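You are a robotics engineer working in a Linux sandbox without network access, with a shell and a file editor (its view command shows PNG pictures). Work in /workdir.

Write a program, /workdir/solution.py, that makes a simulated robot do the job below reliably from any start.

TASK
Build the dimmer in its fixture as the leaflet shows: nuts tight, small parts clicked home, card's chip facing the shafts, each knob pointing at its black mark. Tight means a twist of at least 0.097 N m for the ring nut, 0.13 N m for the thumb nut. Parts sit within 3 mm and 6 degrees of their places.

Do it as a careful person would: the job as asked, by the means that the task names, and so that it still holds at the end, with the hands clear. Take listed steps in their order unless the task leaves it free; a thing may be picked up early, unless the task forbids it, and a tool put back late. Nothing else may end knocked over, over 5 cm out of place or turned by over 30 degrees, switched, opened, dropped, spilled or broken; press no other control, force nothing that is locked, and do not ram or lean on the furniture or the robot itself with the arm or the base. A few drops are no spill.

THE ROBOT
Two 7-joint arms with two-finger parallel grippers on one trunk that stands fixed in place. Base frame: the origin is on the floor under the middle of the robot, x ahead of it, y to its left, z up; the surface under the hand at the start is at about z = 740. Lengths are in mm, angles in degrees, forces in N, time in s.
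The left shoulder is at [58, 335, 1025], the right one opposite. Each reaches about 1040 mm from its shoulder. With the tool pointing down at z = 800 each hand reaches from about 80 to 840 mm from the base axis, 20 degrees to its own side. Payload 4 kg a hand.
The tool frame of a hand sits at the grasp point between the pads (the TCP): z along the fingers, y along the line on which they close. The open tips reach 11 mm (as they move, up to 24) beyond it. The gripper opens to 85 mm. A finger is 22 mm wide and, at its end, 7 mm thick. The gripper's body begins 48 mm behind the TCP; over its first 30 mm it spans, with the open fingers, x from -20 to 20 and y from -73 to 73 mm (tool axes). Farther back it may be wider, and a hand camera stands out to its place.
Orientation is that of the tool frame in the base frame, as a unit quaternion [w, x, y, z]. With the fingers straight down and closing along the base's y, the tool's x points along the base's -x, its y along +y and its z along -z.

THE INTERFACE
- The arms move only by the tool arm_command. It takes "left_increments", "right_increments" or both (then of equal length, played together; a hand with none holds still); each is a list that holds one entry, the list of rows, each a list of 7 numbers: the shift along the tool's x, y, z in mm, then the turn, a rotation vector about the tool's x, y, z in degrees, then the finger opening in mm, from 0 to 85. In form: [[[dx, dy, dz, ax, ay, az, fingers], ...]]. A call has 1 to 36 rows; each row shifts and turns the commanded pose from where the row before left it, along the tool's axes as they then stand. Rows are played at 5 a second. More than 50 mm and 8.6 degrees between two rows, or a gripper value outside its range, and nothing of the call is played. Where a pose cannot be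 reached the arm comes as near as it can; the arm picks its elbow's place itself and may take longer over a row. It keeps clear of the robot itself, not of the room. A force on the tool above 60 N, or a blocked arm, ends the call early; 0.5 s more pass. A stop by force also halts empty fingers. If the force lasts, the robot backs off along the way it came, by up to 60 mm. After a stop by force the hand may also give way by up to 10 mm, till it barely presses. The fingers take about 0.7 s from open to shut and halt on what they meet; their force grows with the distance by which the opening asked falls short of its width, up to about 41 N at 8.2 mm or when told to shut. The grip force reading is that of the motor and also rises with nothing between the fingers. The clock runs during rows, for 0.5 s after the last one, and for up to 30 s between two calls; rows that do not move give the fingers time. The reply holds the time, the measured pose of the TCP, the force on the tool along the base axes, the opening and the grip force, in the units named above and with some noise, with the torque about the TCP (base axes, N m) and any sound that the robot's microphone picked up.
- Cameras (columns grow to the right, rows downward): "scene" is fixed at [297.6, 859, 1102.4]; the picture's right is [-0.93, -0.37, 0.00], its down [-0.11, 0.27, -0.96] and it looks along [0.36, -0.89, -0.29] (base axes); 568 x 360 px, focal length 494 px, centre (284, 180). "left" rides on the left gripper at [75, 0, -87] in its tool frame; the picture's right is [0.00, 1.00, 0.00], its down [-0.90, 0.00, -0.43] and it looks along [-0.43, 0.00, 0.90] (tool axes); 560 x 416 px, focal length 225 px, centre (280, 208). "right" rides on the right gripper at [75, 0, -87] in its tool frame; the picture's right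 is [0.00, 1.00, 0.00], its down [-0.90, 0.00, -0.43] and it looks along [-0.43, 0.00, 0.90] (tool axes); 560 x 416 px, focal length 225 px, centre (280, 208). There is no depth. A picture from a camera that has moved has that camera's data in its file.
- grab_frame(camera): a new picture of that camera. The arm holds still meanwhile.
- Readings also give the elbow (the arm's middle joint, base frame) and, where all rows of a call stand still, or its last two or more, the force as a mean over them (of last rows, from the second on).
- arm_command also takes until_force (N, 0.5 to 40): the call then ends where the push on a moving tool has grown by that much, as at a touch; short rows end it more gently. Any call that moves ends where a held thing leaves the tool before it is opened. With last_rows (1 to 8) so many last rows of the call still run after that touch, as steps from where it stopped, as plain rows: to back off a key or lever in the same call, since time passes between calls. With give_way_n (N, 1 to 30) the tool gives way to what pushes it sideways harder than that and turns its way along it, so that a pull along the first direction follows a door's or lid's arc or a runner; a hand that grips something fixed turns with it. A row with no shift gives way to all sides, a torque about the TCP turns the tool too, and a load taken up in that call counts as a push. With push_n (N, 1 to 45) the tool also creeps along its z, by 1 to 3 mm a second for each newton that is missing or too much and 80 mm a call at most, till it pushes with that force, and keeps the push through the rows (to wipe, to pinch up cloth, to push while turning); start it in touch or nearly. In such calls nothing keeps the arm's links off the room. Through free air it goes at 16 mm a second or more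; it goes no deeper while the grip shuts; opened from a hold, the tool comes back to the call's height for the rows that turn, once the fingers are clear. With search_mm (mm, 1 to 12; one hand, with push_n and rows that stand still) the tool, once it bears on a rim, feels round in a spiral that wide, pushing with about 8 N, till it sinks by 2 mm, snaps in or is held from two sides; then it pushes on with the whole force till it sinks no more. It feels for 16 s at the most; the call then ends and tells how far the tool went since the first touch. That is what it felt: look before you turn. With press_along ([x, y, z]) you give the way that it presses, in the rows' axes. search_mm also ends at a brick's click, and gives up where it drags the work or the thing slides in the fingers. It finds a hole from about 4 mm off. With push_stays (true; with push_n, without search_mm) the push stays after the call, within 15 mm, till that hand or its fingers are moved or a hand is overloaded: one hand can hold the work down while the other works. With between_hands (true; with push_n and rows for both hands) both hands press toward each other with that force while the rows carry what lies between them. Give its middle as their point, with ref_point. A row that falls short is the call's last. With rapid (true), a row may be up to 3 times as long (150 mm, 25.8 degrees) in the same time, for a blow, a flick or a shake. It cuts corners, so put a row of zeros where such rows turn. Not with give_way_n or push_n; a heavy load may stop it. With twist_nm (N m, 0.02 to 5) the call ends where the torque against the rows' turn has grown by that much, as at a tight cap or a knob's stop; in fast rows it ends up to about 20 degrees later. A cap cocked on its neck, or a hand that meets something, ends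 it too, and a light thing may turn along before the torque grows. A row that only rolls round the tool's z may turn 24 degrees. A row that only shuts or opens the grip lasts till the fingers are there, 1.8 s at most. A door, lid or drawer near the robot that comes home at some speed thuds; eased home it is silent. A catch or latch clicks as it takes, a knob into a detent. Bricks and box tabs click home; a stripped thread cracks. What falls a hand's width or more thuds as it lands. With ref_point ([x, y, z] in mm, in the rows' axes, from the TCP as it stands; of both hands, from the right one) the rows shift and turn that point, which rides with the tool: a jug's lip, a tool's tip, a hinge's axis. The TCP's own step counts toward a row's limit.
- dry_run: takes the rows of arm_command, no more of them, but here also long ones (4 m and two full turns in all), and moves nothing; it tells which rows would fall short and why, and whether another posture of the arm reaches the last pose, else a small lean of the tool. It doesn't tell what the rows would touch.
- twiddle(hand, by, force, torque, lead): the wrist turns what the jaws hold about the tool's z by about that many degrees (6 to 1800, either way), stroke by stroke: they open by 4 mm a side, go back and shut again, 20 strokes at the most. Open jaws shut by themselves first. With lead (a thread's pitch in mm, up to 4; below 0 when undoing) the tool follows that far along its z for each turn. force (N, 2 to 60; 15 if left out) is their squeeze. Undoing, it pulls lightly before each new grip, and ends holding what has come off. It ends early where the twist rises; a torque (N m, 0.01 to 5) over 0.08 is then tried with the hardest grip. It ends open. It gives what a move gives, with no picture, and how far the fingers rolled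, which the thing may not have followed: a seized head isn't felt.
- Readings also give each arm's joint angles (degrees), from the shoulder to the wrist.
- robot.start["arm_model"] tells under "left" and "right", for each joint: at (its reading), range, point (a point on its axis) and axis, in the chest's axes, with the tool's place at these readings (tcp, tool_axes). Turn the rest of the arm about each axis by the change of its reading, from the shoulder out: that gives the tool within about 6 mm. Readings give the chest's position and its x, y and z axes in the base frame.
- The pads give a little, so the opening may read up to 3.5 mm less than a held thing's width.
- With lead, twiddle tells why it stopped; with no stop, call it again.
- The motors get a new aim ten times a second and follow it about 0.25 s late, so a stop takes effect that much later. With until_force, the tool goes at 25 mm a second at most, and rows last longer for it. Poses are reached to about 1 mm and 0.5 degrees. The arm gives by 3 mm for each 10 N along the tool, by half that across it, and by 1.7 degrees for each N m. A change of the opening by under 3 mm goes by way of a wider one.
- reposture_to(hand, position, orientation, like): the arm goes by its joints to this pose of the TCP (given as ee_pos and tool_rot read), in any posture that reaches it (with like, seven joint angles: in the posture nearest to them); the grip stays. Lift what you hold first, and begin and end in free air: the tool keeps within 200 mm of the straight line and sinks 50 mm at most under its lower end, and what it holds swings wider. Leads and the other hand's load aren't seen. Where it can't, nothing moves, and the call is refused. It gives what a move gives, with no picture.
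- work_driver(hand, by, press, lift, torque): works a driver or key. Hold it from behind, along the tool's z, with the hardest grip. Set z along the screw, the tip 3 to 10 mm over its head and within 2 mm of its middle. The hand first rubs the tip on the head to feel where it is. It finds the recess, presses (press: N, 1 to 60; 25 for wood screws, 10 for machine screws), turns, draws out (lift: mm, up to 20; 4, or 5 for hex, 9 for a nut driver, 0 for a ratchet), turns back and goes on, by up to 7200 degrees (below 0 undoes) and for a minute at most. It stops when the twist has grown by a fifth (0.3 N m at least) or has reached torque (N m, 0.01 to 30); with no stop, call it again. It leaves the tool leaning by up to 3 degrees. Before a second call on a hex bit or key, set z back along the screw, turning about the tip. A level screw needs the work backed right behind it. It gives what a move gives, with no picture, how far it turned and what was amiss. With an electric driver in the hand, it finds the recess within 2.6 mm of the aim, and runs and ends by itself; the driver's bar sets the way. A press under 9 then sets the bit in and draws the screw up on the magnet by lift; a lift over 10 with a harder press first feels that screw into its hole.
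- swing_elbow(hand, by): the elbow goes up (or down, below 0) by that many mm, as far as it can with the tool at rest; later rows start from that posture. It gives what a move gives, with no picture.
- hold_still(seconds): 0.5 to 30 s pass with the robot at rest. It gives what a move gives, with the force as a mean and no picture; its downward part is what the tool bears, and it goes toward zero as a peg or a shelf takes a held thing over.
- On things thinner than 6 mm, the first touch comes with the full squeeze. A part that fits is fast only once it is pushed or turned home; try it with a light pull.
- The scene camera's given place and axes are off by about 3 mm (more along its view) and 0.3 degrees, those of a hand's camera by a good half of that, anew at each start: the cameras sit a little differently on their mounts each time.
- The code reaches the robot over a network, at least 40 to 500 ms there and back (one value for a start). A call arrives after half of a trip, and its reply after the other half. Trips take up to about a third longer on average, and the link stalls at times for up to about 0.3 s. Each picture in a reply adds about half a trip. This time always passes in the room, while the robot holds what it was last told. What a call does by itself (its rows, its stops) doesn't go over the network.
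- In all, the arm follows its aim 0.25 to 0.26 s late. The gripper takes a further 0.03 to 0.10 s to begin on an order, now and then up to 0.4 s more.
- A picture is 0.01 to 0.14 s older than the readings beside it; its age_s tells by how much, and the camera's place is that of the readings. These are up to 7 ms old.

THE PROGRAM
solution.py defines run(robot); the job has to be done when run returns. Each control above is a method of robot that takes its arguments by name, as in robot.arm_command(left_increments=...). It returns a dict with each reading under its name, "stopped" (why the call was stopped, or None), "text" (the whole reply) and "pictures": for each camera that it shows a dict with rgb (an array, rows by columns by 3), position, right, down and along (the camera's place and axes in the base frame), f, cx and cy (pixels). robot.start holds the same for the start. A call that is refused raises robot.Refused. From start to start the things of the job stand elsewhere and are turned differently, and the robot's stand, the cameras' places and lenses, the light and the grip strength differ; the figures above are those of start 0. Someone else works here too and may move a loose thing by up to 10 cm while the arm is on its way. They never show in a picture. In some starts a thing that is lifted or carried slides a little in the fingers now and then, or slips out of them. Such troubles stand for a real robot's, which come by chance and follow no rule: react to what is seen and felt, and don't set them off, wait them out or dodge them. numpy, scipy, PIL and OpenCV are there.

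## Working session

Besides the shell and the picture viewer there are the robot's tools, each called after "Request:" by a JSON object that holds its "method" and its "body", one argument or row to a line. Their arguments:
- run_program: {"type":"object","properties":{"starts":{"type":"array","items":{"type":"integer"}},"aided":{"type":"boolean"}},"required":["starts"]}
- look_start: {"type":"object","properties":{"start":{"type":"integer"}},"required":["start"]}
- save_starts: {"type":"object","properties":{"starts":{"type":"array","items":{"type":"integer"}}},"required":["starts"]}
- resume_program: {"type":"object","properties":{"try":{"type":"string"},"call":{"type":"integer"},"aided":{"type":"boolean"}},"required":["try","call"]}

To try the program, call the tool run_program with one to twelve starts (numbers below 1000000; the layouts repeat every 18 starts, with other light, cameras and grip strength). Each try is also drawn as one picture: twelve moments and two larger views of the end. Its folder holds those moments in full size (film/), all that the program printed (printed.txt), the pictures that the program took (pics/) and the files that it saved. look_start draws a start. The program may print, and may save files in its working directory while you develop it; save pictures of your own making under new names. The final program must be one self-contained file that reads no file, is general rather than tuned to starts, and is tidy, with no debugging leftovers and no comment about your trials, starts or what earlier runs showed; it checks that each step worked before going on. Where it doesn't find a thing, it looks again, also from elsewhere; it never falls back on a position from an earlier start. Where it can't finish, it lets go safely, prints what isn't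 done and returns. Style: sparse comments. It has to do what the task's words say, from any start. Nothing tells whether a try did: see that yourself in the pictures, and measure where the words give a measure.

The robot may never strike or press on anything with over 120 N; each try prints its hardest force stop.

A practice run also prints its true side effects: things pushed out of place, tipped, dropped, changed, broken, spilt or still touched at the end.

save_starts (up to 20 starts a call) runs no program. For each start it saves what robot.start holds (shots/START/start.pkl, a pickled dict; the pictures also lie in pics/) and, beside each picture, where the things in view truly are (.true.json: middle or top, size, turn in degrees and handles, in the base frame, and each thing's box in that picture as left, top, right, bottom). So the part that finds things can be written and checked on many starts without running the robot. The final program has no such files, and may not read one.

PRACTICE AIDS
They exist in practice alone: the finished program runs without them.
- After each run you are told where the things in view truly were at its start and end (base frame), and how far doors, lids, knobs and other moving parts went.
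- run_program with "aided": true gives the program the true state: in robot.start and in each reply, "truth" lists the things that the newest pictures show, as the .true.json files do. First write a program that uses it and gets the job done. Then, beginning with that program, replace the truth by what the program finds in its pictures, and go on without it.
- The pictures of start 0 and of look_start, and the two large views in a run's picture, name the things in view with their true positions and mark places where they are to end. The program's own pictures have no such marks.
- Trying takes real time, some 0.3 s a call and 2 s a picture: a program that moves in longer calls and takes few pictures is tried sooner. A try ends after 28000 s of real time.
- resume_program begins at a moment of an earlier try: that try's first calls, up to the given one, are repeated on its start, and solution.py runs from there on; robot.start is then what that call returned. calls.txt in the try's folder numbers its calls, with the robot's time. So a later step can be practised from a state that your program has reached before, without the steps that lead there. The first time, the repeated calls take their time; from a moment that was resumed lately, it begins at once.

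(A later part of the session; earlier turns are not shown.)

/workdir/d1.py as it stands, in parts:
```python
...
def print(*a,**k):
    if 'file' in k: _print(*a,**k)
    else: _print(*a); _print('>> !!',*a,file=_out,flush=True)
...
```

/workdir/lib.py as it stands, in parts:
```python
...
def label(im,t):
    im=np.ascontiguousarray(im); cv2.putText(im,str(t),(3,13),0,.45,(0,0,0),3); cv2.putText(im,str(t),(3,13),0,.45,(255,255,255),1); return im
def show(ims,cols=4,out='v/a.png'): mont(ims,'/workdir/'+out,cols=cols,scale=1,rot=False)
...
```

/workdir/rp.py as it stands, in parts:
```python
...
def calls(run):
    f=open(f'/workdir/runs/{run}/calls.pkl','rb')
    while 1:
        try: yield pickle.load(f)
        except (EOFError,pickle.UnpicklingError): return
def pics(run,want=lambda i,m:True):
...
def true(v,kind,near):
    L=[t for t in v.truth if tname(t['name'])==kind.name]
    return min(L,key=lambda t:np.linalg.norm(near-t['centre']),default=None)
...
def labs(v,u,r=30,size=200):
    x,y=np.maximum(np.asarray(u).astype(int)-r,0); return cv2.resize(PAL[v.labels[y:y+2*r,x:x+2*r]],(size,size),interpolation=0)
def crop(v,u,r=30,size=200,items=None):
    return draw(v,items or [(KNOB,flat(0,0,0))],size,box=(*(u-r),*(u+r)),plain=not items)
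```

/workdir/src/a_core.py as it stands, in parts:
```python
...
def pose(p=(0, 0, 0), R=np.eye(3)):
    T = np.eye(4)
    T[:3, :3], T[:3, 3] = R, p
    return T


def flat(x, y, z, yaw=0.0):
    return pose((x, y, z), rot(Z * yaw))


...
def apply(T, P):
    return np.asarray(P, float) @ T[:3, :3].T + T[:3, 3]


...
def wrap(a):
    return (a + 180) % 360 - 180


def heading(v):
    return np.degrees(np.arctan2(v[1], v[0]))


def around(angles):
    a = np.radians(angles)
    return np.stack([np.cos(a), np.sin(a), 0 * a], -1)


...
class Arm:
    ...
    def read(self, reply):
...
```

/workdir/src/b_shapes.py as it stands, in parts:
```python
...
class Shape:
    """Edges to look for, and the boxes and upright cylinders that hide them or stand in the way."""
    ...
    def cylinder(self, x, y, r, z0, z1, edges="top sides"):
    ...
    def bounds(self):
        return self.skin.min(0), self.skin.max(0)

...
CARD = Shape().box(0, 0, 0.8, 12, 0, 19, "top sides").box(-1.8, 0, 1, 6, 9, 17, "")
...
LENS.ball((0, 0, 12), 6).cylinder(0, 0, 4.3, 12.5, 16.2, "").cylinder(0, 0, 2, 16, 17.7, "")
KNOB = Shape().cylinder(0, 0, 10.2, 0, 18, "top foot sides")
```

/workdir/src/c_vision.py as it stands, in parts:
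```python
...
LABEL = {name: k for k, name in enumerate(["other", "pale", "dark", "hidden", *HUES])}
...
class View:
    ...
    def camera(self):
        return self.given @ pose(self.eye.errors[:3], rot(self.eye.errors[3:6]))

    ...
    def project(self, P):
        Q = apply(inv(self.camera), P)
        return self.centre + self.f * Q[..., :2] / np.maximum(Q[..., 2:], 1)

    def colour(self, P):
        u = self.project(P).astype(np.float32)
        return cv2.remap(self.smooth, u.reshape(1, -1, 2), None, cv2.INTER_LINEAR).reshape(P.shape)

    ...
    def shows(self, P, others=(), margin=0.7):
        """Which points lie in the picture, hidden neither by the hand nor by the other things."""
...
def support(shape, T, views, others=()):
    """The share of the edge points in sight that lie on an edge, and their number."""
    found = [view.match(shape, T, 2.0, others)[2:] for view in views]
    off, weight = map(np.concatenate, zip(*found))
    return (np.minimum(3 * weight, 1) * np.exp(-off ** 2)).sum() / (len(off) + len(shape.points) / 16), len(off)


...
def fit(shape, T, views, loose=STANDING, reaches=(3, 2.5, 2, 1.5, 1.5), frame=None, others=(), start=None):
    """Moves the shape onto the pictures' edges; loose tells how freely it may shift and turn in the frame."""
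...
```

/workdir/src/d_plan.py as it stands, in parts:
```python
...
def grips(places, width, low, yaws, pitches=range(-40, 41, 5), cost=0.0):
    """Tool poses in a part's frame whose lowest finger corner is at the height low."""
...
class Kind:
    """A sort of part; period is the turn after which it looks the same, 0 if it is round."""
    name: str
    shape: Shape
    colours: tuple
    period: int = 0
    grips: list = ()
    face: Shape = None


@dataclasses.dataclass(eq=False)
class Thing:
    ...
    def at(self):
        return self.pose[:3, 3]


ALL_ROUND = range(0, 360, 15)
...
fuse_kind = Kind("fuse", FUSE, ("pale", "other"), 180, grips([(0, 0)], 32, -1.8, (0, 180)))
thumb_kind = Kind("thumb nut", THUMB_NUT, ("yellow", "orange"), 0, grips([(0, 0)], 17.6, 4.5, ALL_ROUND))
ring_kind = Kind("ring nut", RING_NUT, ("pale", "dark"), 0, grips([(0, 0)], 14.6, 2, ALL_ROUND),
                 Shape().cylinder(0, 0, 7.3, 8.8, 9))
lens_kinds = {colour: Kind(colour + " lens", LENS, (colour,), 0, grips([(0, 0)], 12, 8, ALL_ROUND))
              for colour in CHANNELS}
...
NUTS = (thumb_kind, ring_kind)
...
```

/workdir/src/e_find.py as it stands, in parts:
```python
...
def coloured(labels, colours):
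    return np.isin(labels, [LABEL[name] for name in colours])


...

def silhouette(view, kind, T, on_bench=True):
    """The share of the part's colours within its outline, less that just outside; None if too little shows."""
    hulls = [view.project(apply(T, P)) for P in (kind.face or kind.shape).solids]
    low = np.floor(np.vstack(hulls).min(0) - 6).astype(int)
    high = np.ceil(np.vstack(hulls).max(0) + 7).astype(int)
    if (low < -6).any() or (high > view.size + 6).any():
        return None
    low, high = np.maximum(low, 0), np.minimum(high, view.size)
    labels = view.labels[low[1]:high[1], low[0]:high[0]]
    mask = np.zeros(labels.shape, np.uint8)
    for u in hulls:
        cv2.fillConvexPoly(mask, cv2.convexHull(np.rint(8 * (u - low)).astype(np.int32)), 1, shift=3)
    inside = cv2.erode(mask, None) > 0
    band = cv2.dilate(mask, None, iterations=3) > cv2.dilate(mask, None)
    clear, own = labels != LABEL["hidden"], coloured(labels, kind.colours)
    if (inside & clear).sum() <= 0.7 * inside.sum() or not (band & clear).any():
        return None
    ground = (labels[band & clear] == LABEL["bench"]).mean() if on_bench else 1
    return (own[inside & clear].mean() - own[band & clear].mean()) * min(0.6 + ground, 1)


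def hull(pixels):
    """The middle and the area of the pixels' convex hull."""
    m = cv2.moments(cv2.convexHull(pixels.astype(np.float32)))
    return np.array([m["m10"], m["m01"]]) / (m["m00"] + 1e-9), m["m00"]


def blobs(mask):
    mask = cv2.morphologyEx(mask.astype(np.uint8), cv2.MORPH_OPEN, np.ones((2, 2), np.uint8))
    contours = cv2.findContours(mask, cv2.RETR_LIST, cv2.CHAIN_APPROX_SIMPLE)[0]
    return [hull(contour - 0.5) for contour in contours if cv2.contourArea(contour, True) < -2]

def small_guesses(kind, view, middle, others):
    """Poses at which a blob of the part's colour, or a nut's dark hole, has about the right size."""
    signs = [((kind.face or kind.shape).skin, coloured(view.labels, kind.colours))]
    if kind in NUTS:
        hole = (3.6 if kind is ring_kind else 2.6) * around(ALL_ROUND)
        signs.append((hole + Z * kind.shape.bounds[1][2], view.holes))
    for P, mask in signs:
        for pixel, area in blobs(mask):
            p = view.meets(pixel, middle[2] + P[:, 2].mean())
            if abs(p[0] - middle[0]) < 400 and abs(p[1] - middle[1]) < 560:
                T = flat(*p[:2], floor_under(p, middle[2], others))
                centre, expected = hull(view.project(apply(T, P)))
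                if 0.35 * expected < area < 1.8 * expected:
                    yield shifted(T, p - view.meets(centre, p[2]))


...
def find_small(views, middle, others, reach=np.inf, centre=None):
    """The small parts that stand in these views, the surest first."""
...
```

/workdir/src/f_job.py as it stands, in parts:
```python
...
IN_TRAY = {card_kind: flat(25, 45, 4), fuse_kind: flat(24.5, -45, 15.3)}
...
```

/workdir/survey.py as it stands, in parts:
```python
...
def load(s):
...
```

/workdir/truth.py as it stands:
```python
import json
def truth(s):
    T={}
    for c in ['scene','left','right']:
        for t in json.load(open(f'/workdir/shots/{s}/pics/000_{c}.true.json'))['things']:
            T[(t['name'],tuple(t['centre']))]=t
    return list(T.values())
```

View /workdir/start0/pics/000_scene.png

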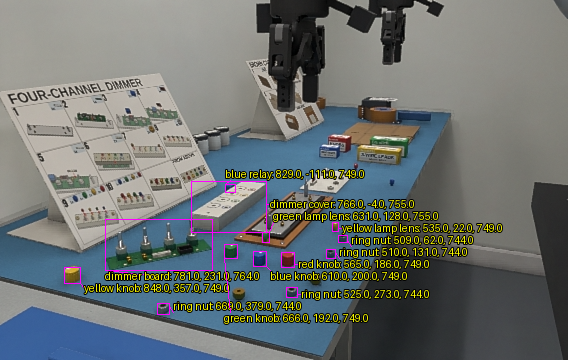

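```bash
cd /workdir && cat t9.py; cat survey.py; cat > t20.py <<'E'
from rp import *
ims=[]
for v in pics('015_start0',lambda i,m:'look_closely' in m['caller']):
    L=[t for t in v.truth if 'lens' in t['name']]
    for t in L:
        c=np.array(t['centre'],float); u=v.project(c)
        d=np.linalg.norm(c-v.camera[:3,3])
        if d<170 and (u>20).all() and (u<v.size-20).all() and len(ims)<36 and (v.i%3==0 or 'green' not in t['name']):
            ims+=[label(crop(v,u,22,150),f"{v.i} {t['name'][:3]} {d:.0f}"),labs(v,u,22,150)]
show(ims,8)
E
python t20.py
```

```text
from survey import *
import collections
KN={k.name:k for k in (fixture_kind,tray_kind,cover_kind,board_kind)}
def tname(n): return n.replace(' lamp','').replace('blue relay','relay')
for s in [int(a) for a in sys.argv[1:]] or STARTS:
    V,tr,F=load(s); V=[v for v in V if v.tag!='cal']
    known=[Thing(KN[n],T) for n,T in pickle.load(open(f'/tmp/known{s}.pkl','rb'))]; t0=time.time()
    found=find_small(V,F[:3,3],known); need={k:1 for k in SMALL}; need[thumb_kind]=2; need[ring_kind]=4; bad=[]; low=[]; ya=[]
    for th in found:
        t=min(tr,key=lambda t:np.hypot(*(t['centre'][:2]-th.at[:2]))); d=np.hypot(*(t['centre'][:2]-th.at[:2]))
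        need[th.kind]-=1
        if need[th.kind]<0 or (d>5 or tname(t['name'])!=th.kind.name) and th.kind is not thumb_kind: bad.append((th.kind.name,int(th.score*100),tname(t['name']),int(d),(th.at-F[:3,3]).round()))
        else:
            low.append((int(th.score*100),th.kind.name))
            if th.kind.shape is KNOB: ya.append(round(wrap(heading(th.pose[:3,0])-t['yaw'])))
    print(s,round(time.time()-t0,1),'missing',[k.name for k in need if need[k]>0],'low',sorted(low)[:2],'yaw',ya,'\n    bad',bad)
from lib import *
from truth import truth
STARTS=(0,1,2,3,5,6,9,11,13,14,16,17)
def load(s):
    L=pickle.load(open(f'/workdir/runs/005_start{s}/log.pkl','rb')); tr={}
    for t in truth(s)+[t for l in L for t in l['truth'] or []]: tr[(t['name'],tuple(np.round(np.array(t['centre'][:2])/4)))]=t
    tr=list(tr.values())
    c=[t for t in tr if t['name']=='red driver card'][0]['centre']; F=flat(c[0]-24,c[1]+225,740); V=[]
    for h in ('left','right'):
        ls=[l for l in L if l['h']==h]
        eye=Eye(ls[0]['pic'],ls[0]['now']); eye.mounts=[inv(l['now'])@camera_pose(l['pic']) for l in ls]
        W=[View(eye,l['pic'],l['w']) for l in ls]
        for v,l in zip(W,ls): v.tag=l['tag']; v.h=h
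        C=[v for v in W if v.tag=='cal']; calibrate(eye,F,C); V+=W
    return V,tr,F
```

View /workdir/v/a.png

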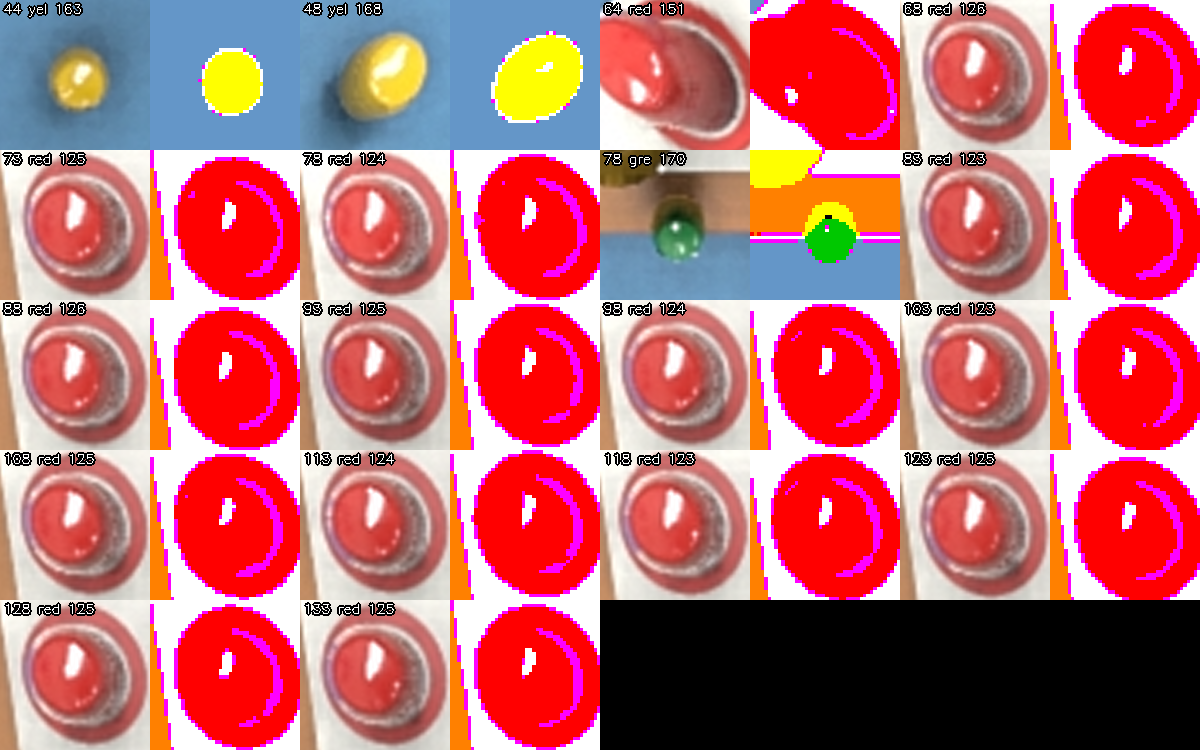

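```bash
cd /workdir && python - <<'E'
import re
p='src/e_find.py'; s=open(p).read()
old=s[s.index('def silhouette'):s.index('def hull(')]
new='''def silhouette(view, kind, T, on_bench=True):
    """The share of the part's colours on its face, less that just outside its outline; None if too little shows."""
    corners = view.project(apply(T, kind.shape.skin))
    low, high = np.floor(corners.min(0) - 6).astype(int), np.ceil(corners.max(0) + 7).astype(int)
    if (low < -6).any() or (high > view.size + 6).any():
        return None
    low, high = np.maximum(low, 0), np.minimum(high, view.size)
    labels = view.labels[low[1]:high[1], low[0]:high[0]]

    def paint(solids):
        mask = np.zeros(labels.shape, np.uint8)
        for P in solids:
            u = np.rint(8 * (view.project(apply(T, P)) - low)).astype(np.int32)
            cv2.fillConvexPoly(mask, cv2.convexHull(u), 1, shift=3)
        return mask

    whole = paint(kind.shape.solids)
    inside = cv2.erode(paint((kind.face or kind.shape).solids), None) > paint([bore(kind)] if kind.bore else [])
    band = cv2.dilate(whole, None, iterations=3) > cv2.dilate(whole, None)
    clear, own = labels != LABEL["hidden"], coloured(labels, kind.colours)
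    if (inside & clear).sum() <= 0.7 * inside.sum() or not (band & clear).any():
        return None
    ground = (labels[band & clear] == LABEL["bench"]).mean() if on_bench else 1
    return (own[inside & clear].mean() - own[band & clear].mean()) * min(0.6 + ground, 1)


def bore(kind):
    return kind.bore * around(ALL_ROUND) + Z * kind.shape.bounds[1][2]


'''
s=s.replace(old,new)
s=s.replace('''    signs = [((kind.face or kind.shape).skin, coloured(view.labels, kind.colours))]
    if kind in NUTS:
        hole = (3.6 if kind is ring_kind else 2.6) * around(ALL_ROUND)
        signs.append((hole + Z * kind.shape.bounds[1][2], view.holes))
''','''    signs = [(shape.skin, coloured(view.labels, kind.colours)) for shape in (kind.shape, kind.face) if shape]
    if kind.bore:
        signs.append((bore(kind), view.holes))
''')
open(p,'w').write(s)
p='src/d_plan.py'; s=open(p).read()
s=s.replace('''    """A sort of part; period is the turn after which it looks the same, 0 if it is round."""''','''    """A sort of part. It looks the same after a turn by period (0 if round); face is the piece that shows its colours."""''')
s=s.replace("    face: Shape = None\n","    face: Shape = None\n    bore: float = 0.0\n")
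s=s.replace('''grips([(0, 0)], 17.6, 4.5, ALL_ROUND))''','''grips([(0, 0)], 17.6, 4.5, ALL_ROUND), bore=2.6)''')
s=s.replace('''Shape().cylinder(0, 0, 7.3, 8.8, 9))''','''Shape().cylinder(0, 0, 7.3, 8.8, 9), 3.7)''')
s=s.replace('''grips([(0, 0)], 12, 8, ALL_ROUND))''','''grips([(0, 0)], 12, 8, ALL_ROUND), DOME)''')
open(p,'w').write(s)
p='src/b_shapes.py'; s=open(p).read()
s=s.replace('''KNOB = Shape().cylinder(0, 0, 10.2, 0, 18, "top foot sides")''','''DOME = Shape().cylinder(0, 0, 5.9, 12.9, 13).cylinder(0, 0, 4.3, 13, 16.2).cylinder(0, 0, 2, 16, 17.7)
KNOB = Shape().cylinder(0, 0, 10.2, 0, 18, "top foot sides")''')
open(p,'w').write(s)
E
cat > t21.py <<'E'
from rp import *
for v in pics('015_start0',lambda i,m:'look_closely' in m['caller'] and (i<80 or i>130)):
    F=find_small([v],v.F[:3,3],v.large,150,v.tool[:3,3]); o=[]
    for f in F:
        t=true(v,f.kind,f.at); d=np.array(t['centre'][:2])-f.at[:2] if t else None
        o.append(f"{f.kind.name} {f.score:.2f} {d if d is None else d.round(1)}")
    print(v.i,' | '.join(o))
E
ls /tmp/known*.pkl | wc -l; python t21.py; python t9.py
```

```text
12
12 
16 relay 0.95 [ 0.8 -1.1]
18 yellow lens 0.95 [ 0.1 -1.9] | relay 0.88 [ 0.1 -0.5]
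22 
26 red lens 0.95 [ 1.1 -0.6]
30 
32 
36 ring nut 0.95 [0.3 0.4] | thumb nut 0.93 [ 0.6 -0.2] | red knob 0.87 [0.5 0.8] | blue knob 0.87 [1.  0.2] | thumb nut 0.83 [-0.  -0.1]
40 ring nut 0.95 [ 1.2 -0.8] | red knob 0.89 [0.3 0.3] | thumb nut 0.86 [ 0.1 -0.4] | blue knob 0.70 [ 1.  -0.3]
44 ring nut 0.95 [0.8 0.1] | green lens 0.89 [0.2 0.2] | red knob 0.84 [ 0.1 -0. ] | yellow lens 0.70 [1.4 0.8]
48 ring nut 0.95 [0.5 0.2] | yellow lens 0.92 [1.  0.3] | blue knob 0.85 [1.2 0.3] | red knob 0.84 [0.2 0.2] | green lens 0.84 [0.3 0.3]
52 ring nut 0.95 [ 1.3 -0.9] | red knob 0.89 [0.4 0.1]
56 ring nut 0.83 [ 0.9 -0.5]
60 red lens 0.92 [ 0.1 -0.8]
64 yellow lens 0.90 [ 1.2 -0.4]
68 green lens 0.89 [ 0.8 -0.6] | red lens 0.56 [  91.7 -120.6] | blue knob 0.50 [-1.   3.1]
73 green lens 0.86 [ 0.9 -1.3] | blue lens 0.50 [-126.4 -498.7]
78 green lens 0.90 [ 0.7 -0.8] | blue lens 0.48 [-124.1 -497.9]
133 green lens 0.80 [ 0.8 -0.8] | blue knob 0.70 [0.6 3.4] | red lens 0.53 [  91. -120.]
138 green lens 0.90 [ 0.6 -0.9] | blue knob 0.45 [-3.2  3.1]
142 blue lens 0.88 [-0.1 -0.3]
146 red knob 0.91 [0.4 0.2] | blue knob 0.88 [ 1.  -0.2] | green knob 0.87 [1. 0.]
0 3.7 missing [] low [(74, 'ring nut'), (81, 'blue lens')] yaw [-133, -134, -133, -135] 
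    bad [('blue knob', 57, 'red lens', 156, array([  56., -533.,   -0.]))]
1 4.0 missing [] low [(82, 'blue lens'), (89, 'green lens')] yaw [-134, -136, -133, -134] 
    bad [('relay', 95, 'relay', 5, array([ 166., -306.,   -0.]))]
2 2.8 missing ['relay'] low [(70, 'blue knob'), (84, 'green knob')] yaw [-133, -135, -134, -130] 
    bad []
3 2.6 missing [] low [(67, 'blue knob'), (81, 'relay')] yaw [-132, -137, -137, -132] 
    bad [('blue knob', 58, 'ceramic fuse', 225, array([  58., -538.,    0.]))]
5 1.9 missing [] low [(67, 'green knob'), (73, 'blue knob')] yaw [-136, -136, -134, -133] 
    bad []
6 3.0 missing ['yellow knob'] low [(63, 'thumb nut'), (86, 'blue knob')] yaw [-132, -132, -136] 
    bad [('yellow lens', 47, 'yellow knob', 5, array([ 75., 359.,   0.]))]
9 2.7 missing ['relay'] low [(67, 'blue knob'), (82, 'red lens')] yaw [-134, -134, -134, -134] 
    bad [('blue knob', 59, 'ceramic fuse', 222, array([  59., -534.,    0.]))]
11 2.4 missing [] low [(63, 'blue lens'), (70, 'yellow lens')] yaw [-135, -135, -134, -138] 
    bad [('blue knob', 53, 'ceramic fuse', 218, array([  57., -531.,    0.]))]
13 5.2 missing [] low [(66, 'blue knob'), (77, 'green lens')] yaw [-138, -137, -135, -138] 
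    bad [('yellow lens', 46, 'dimmer cover', 183, array([242., -86.,   0.])), ('red lens', 46, 'blue lens', 194, array([ 219., -191.,   -0.]))]
14 5.6 missing [] low [(83, 'blue lens'), (88, 'thumb nut')] yaw [-136, -136, -134, -136] 
    bad [('blue knob', 61, 'green lens', 207, array([  60., -537.,    0.])), ('yellow lens', 46, 'dimmer cover', 96, array([15., 85., 14.]))]
16 4.0 missing ['ring nut'] low [(84, 'red lens'), (86, 'green knob')] yaw [-134, -133, -135, -136] 
    bad [('blue knob', 53, 'green lens', 164, array([  56., -532.,   -0.]))]
17 3.3 missing [] low [(68, 'blue knob'), (81, 'relay')] yaw [-135, -134, -136, -136] 
    bad [('blue knob', 59, 'ceramic fuse', 225, array([  59., -538.,    0.]))]
```

```bash
cd /workdir && cat > t22.py <<'E'
from rp import *
ims=[]
for v in pics('015_start0',lambda i,m:i>=146 and i<152):
    if v.load: T=v.load.pose
    else:
        T=[f for f in find_small([v],v.F[:3,3],v.large,50,v.tool[:3,3])]
        if not T: continue
        T=T[0].pose
    u=v.project(apply(T,Z*12)); r=45 if v.load else 28
    ims+=[label(crop(v,u,r,300),f"{v.i} {v.caller[-1]}")]
    ims+=[crop(v,u,r,300,[(KNOB,T)])]
show(ims,4)
E
python t22.py
```

```text
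(no output)
```

View /workdir/v/a.png

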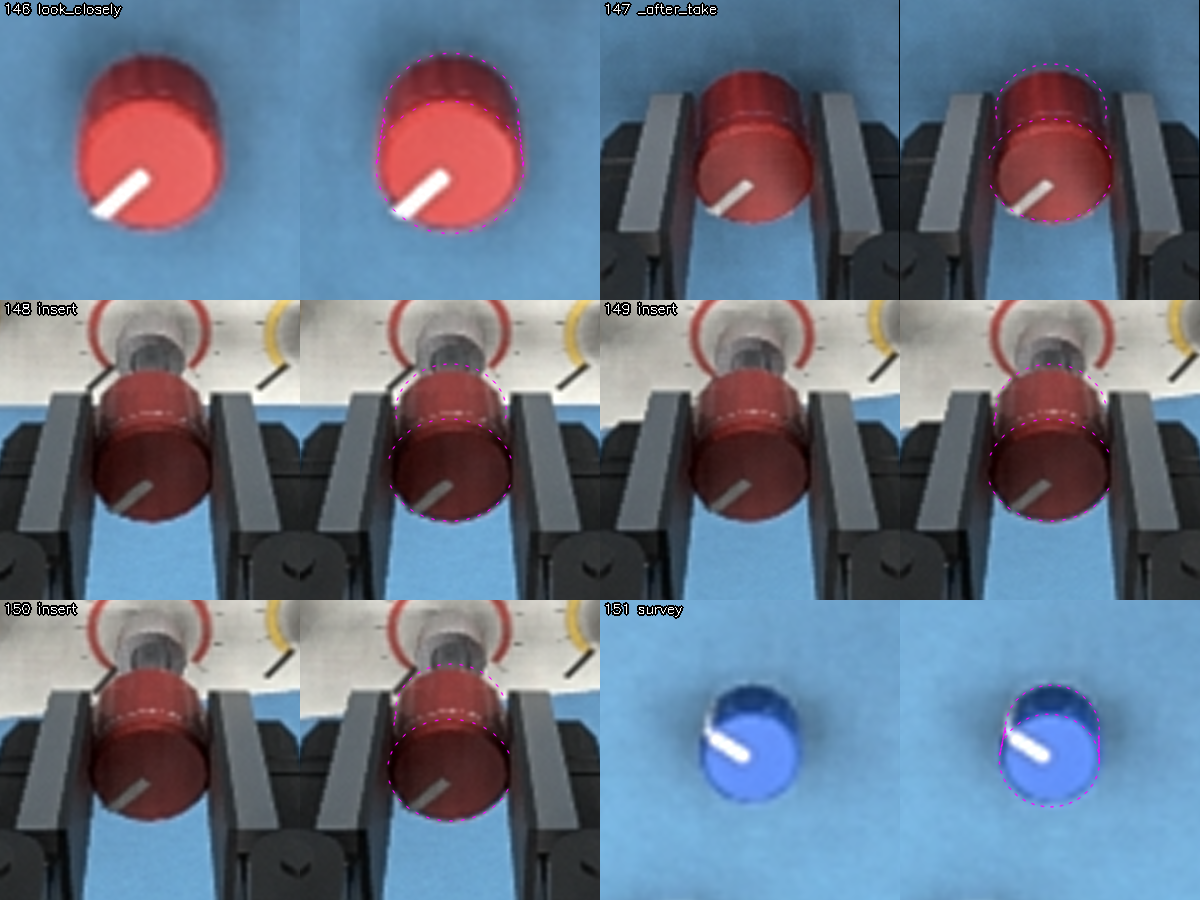

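```bash
cd /workdir && cat > t23.py <<'E'
from rp import *
obs=[]
for v in pics('015_start0',lambda i,m:i in (36,40,44,48,146,147,148,149,150,151,152,153,154)):
    if v.load and v.load.kind.shape is KNOB: obs.append((v,v.load.pose,1))
    elif not v.load:
        obs+=[(v,f.pose,0) for f in find_small([v],v.F[:3,3],v.large,120,v.tool[:3,3]) if f.kind.shape is KNOB and f.score>.7]
print(len(obs))
def sc(sh):
    o=[]
    for v,T,h in obs:
        U=fit(sh,T,[v],(2,2,0,0,0,0),(2,1.5,1.5)); o.append(support(sh,U,[v])[0])
    o=np.array(o); h=np.array([x[2] for x in obs])>0
    return round(o[h].mean(),3),round(o[~h].mean(),3)
print(sc(KNOB))
for rb in (9.5,9.75,10,10.2):
  for rt in (9,9.25,9.5,9.75):
    sh=Shape().cylinder(0,0,rb,0,17,"foot sides").cylinder(0,0,rt,17,18,"top")
    print(rb,rt,sc(sh),end='  ')
  print()
E
python t23.py
```

```text
15
(np.float64(0.608), np.float64(0.701))
9.5 9 (np.float64(0.586), np.float64(0.667))  9.5 9.25 (np.float64(0.618), np.float64(0.682))  9.5 9.5 (np.float64(0.647), np.float64(0.706))  9.5 9.75 (np.float64(0.664), np.float64(0.711))  
9.75 9 (np.float64(0.624), np.float64(0.667))  9.75 9.25 (np.float64(0.647), np.float64(0.679))  9.75 9.5 (np.float64(0.667), np.float64(0.716))  9.75 9.75 (np.float64(0.678), np.float64(0.715))  
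10 9 (np.float64(0.669), np.float64(0.68))  10 9.25 (np.float64(0.677), np.float64(0.695))  10 9.5 (np.float64(0.671), np.float64(0.717))  10 9.75 (np.float64(0.641), np.float64(0.7))  
10.2 9 (np.float64(0.674), np.float64(0.703))  10.2 9.25 (np.float64(0.702), np.float64(0.713))  10.2 9.5 (np.float64(0.674), np.float64(0.722))  10.2 9.75 (np.float64(0.615), np.float64(0.706))  
```

```bash
cd /workdir && cat > t24.py <<'E'
from rp import *
obs=[]
for v in pics('015_start0',lambda i,m:i in (36,40,44,48,52,68,133,146,147,148,149,150,151,152,153,154)):
    if v.load and v.load.kind.shape is KNOB: obs.append((v,v.load.pose,v.load.kind,1))
    elif not v.load:
        obs+=[(v,f.pose,f.kind,0) for f in find_small([v],v.F[:3,3],v.large,140,v.tool[:3,3]) if f.kind.shape is KNOB and f.score>.7]
def pointer2(view,T,n=0,lo=2.0,hi=8.3,z=18.3):
    radii, across = np.arange(lo, hi, 0.5), np.arange(-2.5, 2.6, 0.25)
    angles = np.arange(0, 360, 4)
    white = view.colour(apply(T, Z * z + radii[:, None, None] * around(angles))).min(2)
    ground, along = np.median(white), np.percentile(white, 35, axis=0)
    angle = angles[white.mean(0).argmax()]; off=0
    for _ in range(3):
        out, side = around([angle, angle + 90])
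        strip = view.colour(apply(T, Z * z + radii[:, None, None] * out + (across[:, None]+off) * side)).min(2) - ground
        weight = np.maximum(strip - 0.4 * strip.max(1, keepdims=True), 1e-3)
        centres = (weight * across).sum(1) / weight.sum(1)+off
        s,off=np.polyfit(np.append(radii, [0] * n), np.append(centres, [0] * n), 1)
        angle += np.degrees(s)
    return heading(T[:3, :3] @ around(angle)),off
shapes={'old':KNOB,'new':Shape().cylinder(0,0,10.1,0,17,"foot sides").cylinder(0,0,9.4,17,18,"top"),'top':Shape().cylinder(0,0,10.1,0,17,"").cylinder(0,0,9.5,17,18,"top")}
for nm,sh in shapes.items():
  for n in (0,1,3):
    E=[]
    for v,T,k,h in obs:
        t=true(v,k,T[:3,3])
        if not t: continue
        U=fit(sh,T,[v],(2,2,0,0,0,0),(2,1.5,1.5)); a,off=pointer2(v,U,n); E.append((wrap(a-t['yaw']+135),h,off))
    E=np.array(E); print(nm,n,E[E[:,1]==0,0].round(0),E[E[:,1]==1,0].round(0),E[E[:,1]==1,2])
E
python t24.py
```

```text
old 0 [ 1. -0.  1.  0.  1. -0. -0.  0.  3.  1. -0. -0. -1. -0.  0. -1.] [2. 1. 1. 2.] [0.24 0.66 0.73 0.83]
old 1 [ 0.  0.  1.  1.  1. -0.  0.  1. -7.  1. -0.  1. -1. -1.  1.  0.] [3. 3. 4. 5.] [0.14 0.41 0.45 0.51]
old 3 [ -0.   0.   1.   1.   0.   0.   0.   2. -14.   1.  -1.   1.  -1.  -2.   2.   1.] [3. 5. 6. 7.] [0.08 0.23 0.25 0.28]
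new 0 [ 1. -0.  1.  0.  1.  0. -0.  0.  2.  1.  0. -0. -1. -0.  0. -1.] [1. 3. 2. 3.] [0.29 0.26 0.37 0.08]
new 1 [-0. -1.  1.  2.  1. -0.  0.  2. -6.  1.  1. -0. -0. -1.  1.  0.] [3. 4. 3. 3.] [0.18 0.17 0.24 0.05]
new 3 [ -1.  -2.   0.   3.   1.  -1.   1.   3. -12.   0.   2.  -0.  -0.  -2.   2.   1.] [3. 4. 4. 3.] [0.1  0.1  0.14 0.03]
top 0 [ 1. -0.  1.  0.  1.  0. -0.  0.  3.  1. -0. -0. -1. -0.  0. -1.] [2. 2. 2. 3.] [0.87 0.43 0.31 0.24]
top 1 [  0.  -2.   0.   2.  -1.  -2.   0.   3. -12.   3.   3.   1.   2.   2.   2.   0.] [5. 4. 3. 4.] [0.54 0.28 0.2  0.16]
top 3 [ -0.  -2.   0.   4.  -2.  -3.   1.   5. -23.   4.   4.   2.   5.   3.   3.   1.] [7. 5. 4. 4.] [0.3  0.17 0.11 0.1 ]
```

```bash
cd /workdir && cat > t25.py <<'E'
from rp import *
import collections
seen=collections.defaultdict(list)
for name,kw,r in calls('015_start0'):
    if name!='meta' and isinstance(r,dict):
        for t in r.get('truth') or []:
            k=(tuple(t['centre']),t['yaw'],t.get('tilt'),tuple(t['size']))
            if any(w in t['name'] for w in ('card','board','fuse','relay','tray','fixture','base')) and (not seen[t['name']] or seen[t['name']][-1]!=k): seen[t['name']].append(k)
for n,L in seen.items(): print(n,L[0],L[-1],len(L))
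E
python t25.py; grep -n "card" -A22 runs/015_start0/out.txt | sed -n '/take right card/,/==== fuse/p' | cut -c1-230
```

```text
dimmer board ((781.0, 231.0, 764.0), 49.0, 0, (170.0, 48.0, 49.0)) ((640.0, -10.0, 784.0), -90.0, 0, (170.0, 48.0, 49.0)) 25
blue relay ((829.0, -111.0, 749.0), 87.0, 0, (19.0, 15.0, 18.0)) ((654.0, 30.0, 772.0), 89.0, 1, (19.0, 15.0, 18.0)) 33
red driver card ((664.0, -235.0, 753.0), -90.0, 0, (24.0, 4.0, 19.0)) ((653.0, -9.0, 772.0), -90.0, 0, (24.0, 4.0, 19.0)) 11
ceramic fuse ((664.0, -325.0, 755.0), -90.0, 9, (32.0, 6.0, 6.0)) ((653.0, -51.0, 769.0), -90.0, 9, (32.0, 6.0, 6.0)) 14
101:>> take right card [ 664.93 -234.03  743.72] w=3.6 cost=0.0 lean=0 yaw=270 stretch=615
102-   #76 arm r5 t=178.3 [664.0, -232.2, 793.6] F[0.0, 0.4, 0.5] w12.8 g0.1
103-   #77 arm r6 until_force=5 t=180.2 [663.8, -234.6, 779.1] F[0.4, 0.5, -0.5] w12.8 g0.0
104-   #78 arm r4 until_force=5 t=181.6 [663.7, -233.7, 780.1] F[1.0, -0.9, 0.5] w12.8 g0.1
105-   #79 arm r2 t=182.9 [663.6, -233.7, 780.0] F[0.1, -0.2, 0.1] w3.9 g36.6
106-   #80 gra camera=right pic23
107->> taken 3.9 36.6  TRUE d=[ 0.1 -1.8 -0.2] yaw=0 tilt=3
108-   #81 arm r3 t=184.4 [663.6, -234.2, 792.6] F[0.1, -1.1, 0.7] w3.9 g36.0
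109-   #82 arm r15 t=188.1 [652.3, -10.1, 857.8] F[0.1, 0.4, -0.1] w3.9 g36.1
110-   #83 arm r13 until_force=5 t=191.3 [651.2, -10.2, 813.3] F[-0.1, 0.8, 0.6] w3.9 g36.4
111-   #84 gra camera=right pic24
112->> inhand [-0.81 -0.6   0.  ] [-0.    0.04  1.25] sup 0.60 48  TRUE d=[-0.2 -1.3 -0.2] yaw=1 tilt=2
113->> base [ 0.45  0.48 -0.22]
114-   #85 arm r6 t=193.5 [653.5, -8.3, 806.8] F[-0.4, 0.6, -0.1] w3.9 g36.4
115-   #86 arm r4 t=195.0 [653.5, -8.3, 806.8] F[0.0, 0.2, 0.6] w3.9 g36.8
116-   #87 arm r4 t=196.4 [653.5, -8.3, 806.8] F[-0.6, 0.2, -0.1] w3.9 g36.8
117-   #88 arm r8 until_force=4 t=198.1 [653.3, -7.2, 803.7] F[-0.2, -0.6, 1.0] w3.9 g36.6 STOP row 5: force [line]
118-   #89 arm r3 push_n=14 press_along=[0.0042351223074114635, 0.0014383811710103177, 0.9999899973492974] search_mm=2 t=202.3 [651.2, -8.0, 797.7] F[-0.7, 0.5, 0.2] w3.9 g36.6 STOP row 3: it sank and bears again, or is held from 
119:>> press card True [-1.92 -0.11 -0.18] 6s
120-   #90 arm r2 t=203.4 [651.1, -8.0, 797.5] F[0.1, -0.2, 0.2] w8.4 g0.1
121-   #91 arm r8 t=205.7 [651.3, -8.3, 842.2] F[0.3, -0.5, 0.0] w8.4 g0.2
122-   #92 gra camera=right pic25
123->> check [0. 0. 0.] sup 0.35 48  TRUE d=[-1.5 -1.  -0.1] yaw=1 tilt=0
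124->> ==== fuse t= 205.7 call 92 21:14:43 cpu=18
```

```bash
cd /workdir && cat > t22.py <<'E'
from rp import *
ims=[]
for v in pics('015_start0',lambda i,m:i in (22,23,24,25)):
    print(v.i,v.caller)
    T=v.load.pose if v.load else v.loose[[t.kind for t in v.loose].index(tray_kind)].pose@IN_TRAY[card_kind] if v.i==22 else v.built[1].pose@flat(13,0,2)
    u=v.project(apply(T,Z*8)); r=45
    ims+=[label(crop(v,u,r,300),f"{v.i} {v.caller[-1]}")]
    ims+=[crop(v,u,r,300,[(CARD,T)]+[tuple(t) for t in v.large if t.kind in (tray_kind,board_kind)])]
show(ims,4)
E
python t22.py
```

```text
22 ['do', 'fetch', 'look_closely']
23 ['fetch', 'take', '_after_take']
24 ['run', 'do', 'insert']
25 ['run', 'do', 'check']
```

View /workdir/v/a.png

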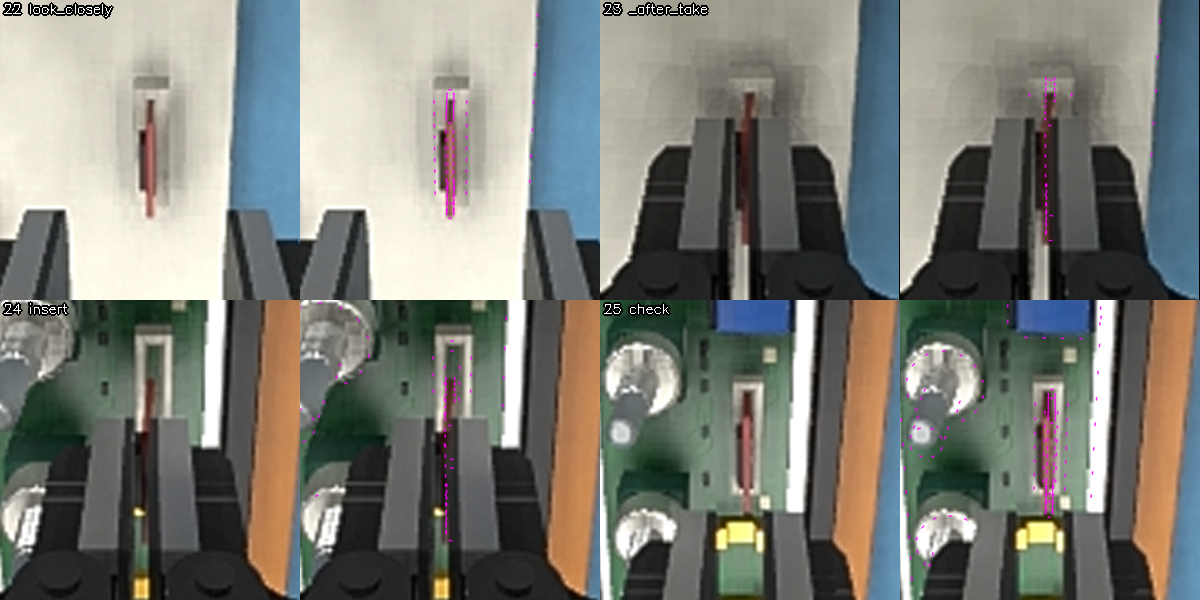

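```bash
cd /workdir && sed -n '/take left ring nut/,/==== red lens/p' runs/015_start0/out.txt | grep -E "STOP|push_n|press" | sed -e 's/press_along=\[[^]]*\]//' | cut -c1-400; sed -n '/take left red knob/,/!! red/p' runs/015_start0/out.txt | grep -E "STOP|push_n|press" | sed -e 's/press_along=\[[^]]*\]//' | cut -c1-400;  grep -E "search_mm" runs/015_start0/out.txt | sed -e 's/press_along=\[[^]]*\]//' | cut -c1-400 | head -8
```

```text
   #190 arm l21 until_force=4 t=401.4 [630.7, 49.1, 818.8] F[-1.3, -1.2, 0.8] w14.9 g40.9 STOP row 16: force [line]
   #191 arm l3 push_n=9  search_mm=2 t=418.6 [630.3, 49.4, 815.1] F[1.1, 1.4, 8.1] w14.9 g41.1 | the left tool went since the first touch: [-0.4, 0.4, -3.5]
>> press ring nut of the red channel True [ 0.43 -0.35  4.86] 21s
   #209 arm l21 until_force=4 t=454.2 [631.6, 8.6, 818.4] F[-0.7, 1.0, 0.6] w14.3 g41.1 STOP row 16: force [line]
   #210 arm l3 push_n=9  search_mm=2 t=471.5 [630.8, 9.2, 814.7] F[-1.4, 1.8, 8.5] w14.3 g41.3 | the left tool went since the first touch: [-0.7, 0.4, -3.4]
>> press ring nut of the yellow channel True [-0.3   0.57  4.68] 21s
   #227 arm l21 until_force=4 t=504.3 [630.0, -29.6, 816.4] F[0.2, -0.1, 0.1] w14.7 g40.7 STOP row 18: force [line]
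>> press ring nut of the green channel True [-0.23  0.64  5.49] 4s
   #243 arm l21 until_force=4 t=537.5 [630.9, -70.5, 818.8] F[-0.2, -0.6, 0.0] w14.2 g41.3 STOP row 17: force [line]
   #244 arm l3 push_n=9  search_mm=2 t=552.1 [630.3, -69.5, 815.8] F[-0.4, 0.8, 1.2] w14.2 g41.1 STOP row 3: it sank and bears again, or is held from two sides [meas] | the left tool went since the first touch: [0.2, 0.8, -0.1]
>> press ring nut of the blue channel True [-0.2   1.21  5.  ] 19s
   #457 arm l14 until_force=4 t=1173.1 [630.0, 50.1, 836.7] F[-1.3, -0.4, 0.1] w21.2 g41.2 STOP row 7: force [line]
   #458 arm l12 push_n=15  t=1176.1 [630.4, 50.1, 829.0] F[-4.1, 2.2, 13.0] w21.2 g40.8
>> press red knob False [ 0.87 -0.07  3.26] 5s
   #465 arm l14 until_force=4 t=1187.5 [630.1, 50.1, 828.9] F[-0.1, -0.1, 0.0] w21.2 g40.3 STOP row 13: force [line]
   #466 arm l12 push_n=15  t=1190.6 [630.6, 49.9, 828.7] F[-4.4, 3.2, 15.8] w21.1 g41.0
>> press red knob False [ 0.83 -0.22  2.96] 6s
   #474 arm l13 until_force=4 t=1203.2 [630.4, 50.4, 828.8] F[-0.3, -0.5, 1.4] w21.1 g41.2 STOP row 11: force [line]
   #475 arm l12 push_n=15  t=1206.2 [630.8, 50.4, 828.6] F[-5.3, 1.3, 15.3] w21.1 g40.6
>> press red knob False [0.79 0.15 2.86] 6s
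   #70 arm r3 push_n=18  search_mm=2 t=167.4 [653.2, 30.0, 797.7] F[-0.4, 0.3, 0.8] w19.2 g40.8 STOP row 3: it sank and bears again, or is held from two sides [meas] | the right tool went since the first touch: [-0.3, -0.6, -4.6] | heard: snap
   #89 arm r3 push_n=14  search_mm=2 t=202.3 [651.2, -8.0, 797.7] F[-0.7, 0.5, 0.2] w3.9 g36.6 STOP row 3: it sank and bears again, or is held from two sides [meas] | the right tool went since the first touch: [-1.6, -1.0, -5.4] | heard: snap
   #173 arm l3 push_n=9  search_mm=2 t=368.4 [639.0, -108.4, 818.7] F[0.2, 0.9, 0.5] w18.1 g40.7 STOP row 3: it sank and bears again, or is held from two sides [meas] | the left tool went since the first touch: [-1.2, 0.8, -5.5]
   #191 arm l3 push_n=9  search_mm=2 t=418.6 [630.3, 49.4, 815.1] F[1.1, 1.4, 8.1] w14.9 g41.1 | the left tool went since the first touch: [-0.4, 0.4, -3.5]
   #210 arm l3 push_n=9  search_mm=2 t=471.5 [630.8, 9.2, 814.7] F[-1.4, 1.8, 8.5] w14.3 g41.3 | the left tool went since the first touch: [-0.7, 0.4, -3.4]
   #244 arm l3 push_n=9  search_mm=2 t=552.1 [630.3, -69.5, 815.8] F[-0.4, 0.8, 1.2] w14.2 g41.1 STOP row 3: it sank and bears again, or is held from two sides [meas] | the left tool went since the first touch: [0.2, 0.8, -0.1]
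   #440 arm r3 push_n=12  search_mm=2 t=1140.6 [656.9, -69.7, 809.8] F[1.0, -0.1, 0.8] w12.1 g41.0 STOP row 3: it sank and bears again, or is held from two sides [meas] | the right tool went since the first touch: [-1.0, -1.5, -5.3] | heard: snap
```

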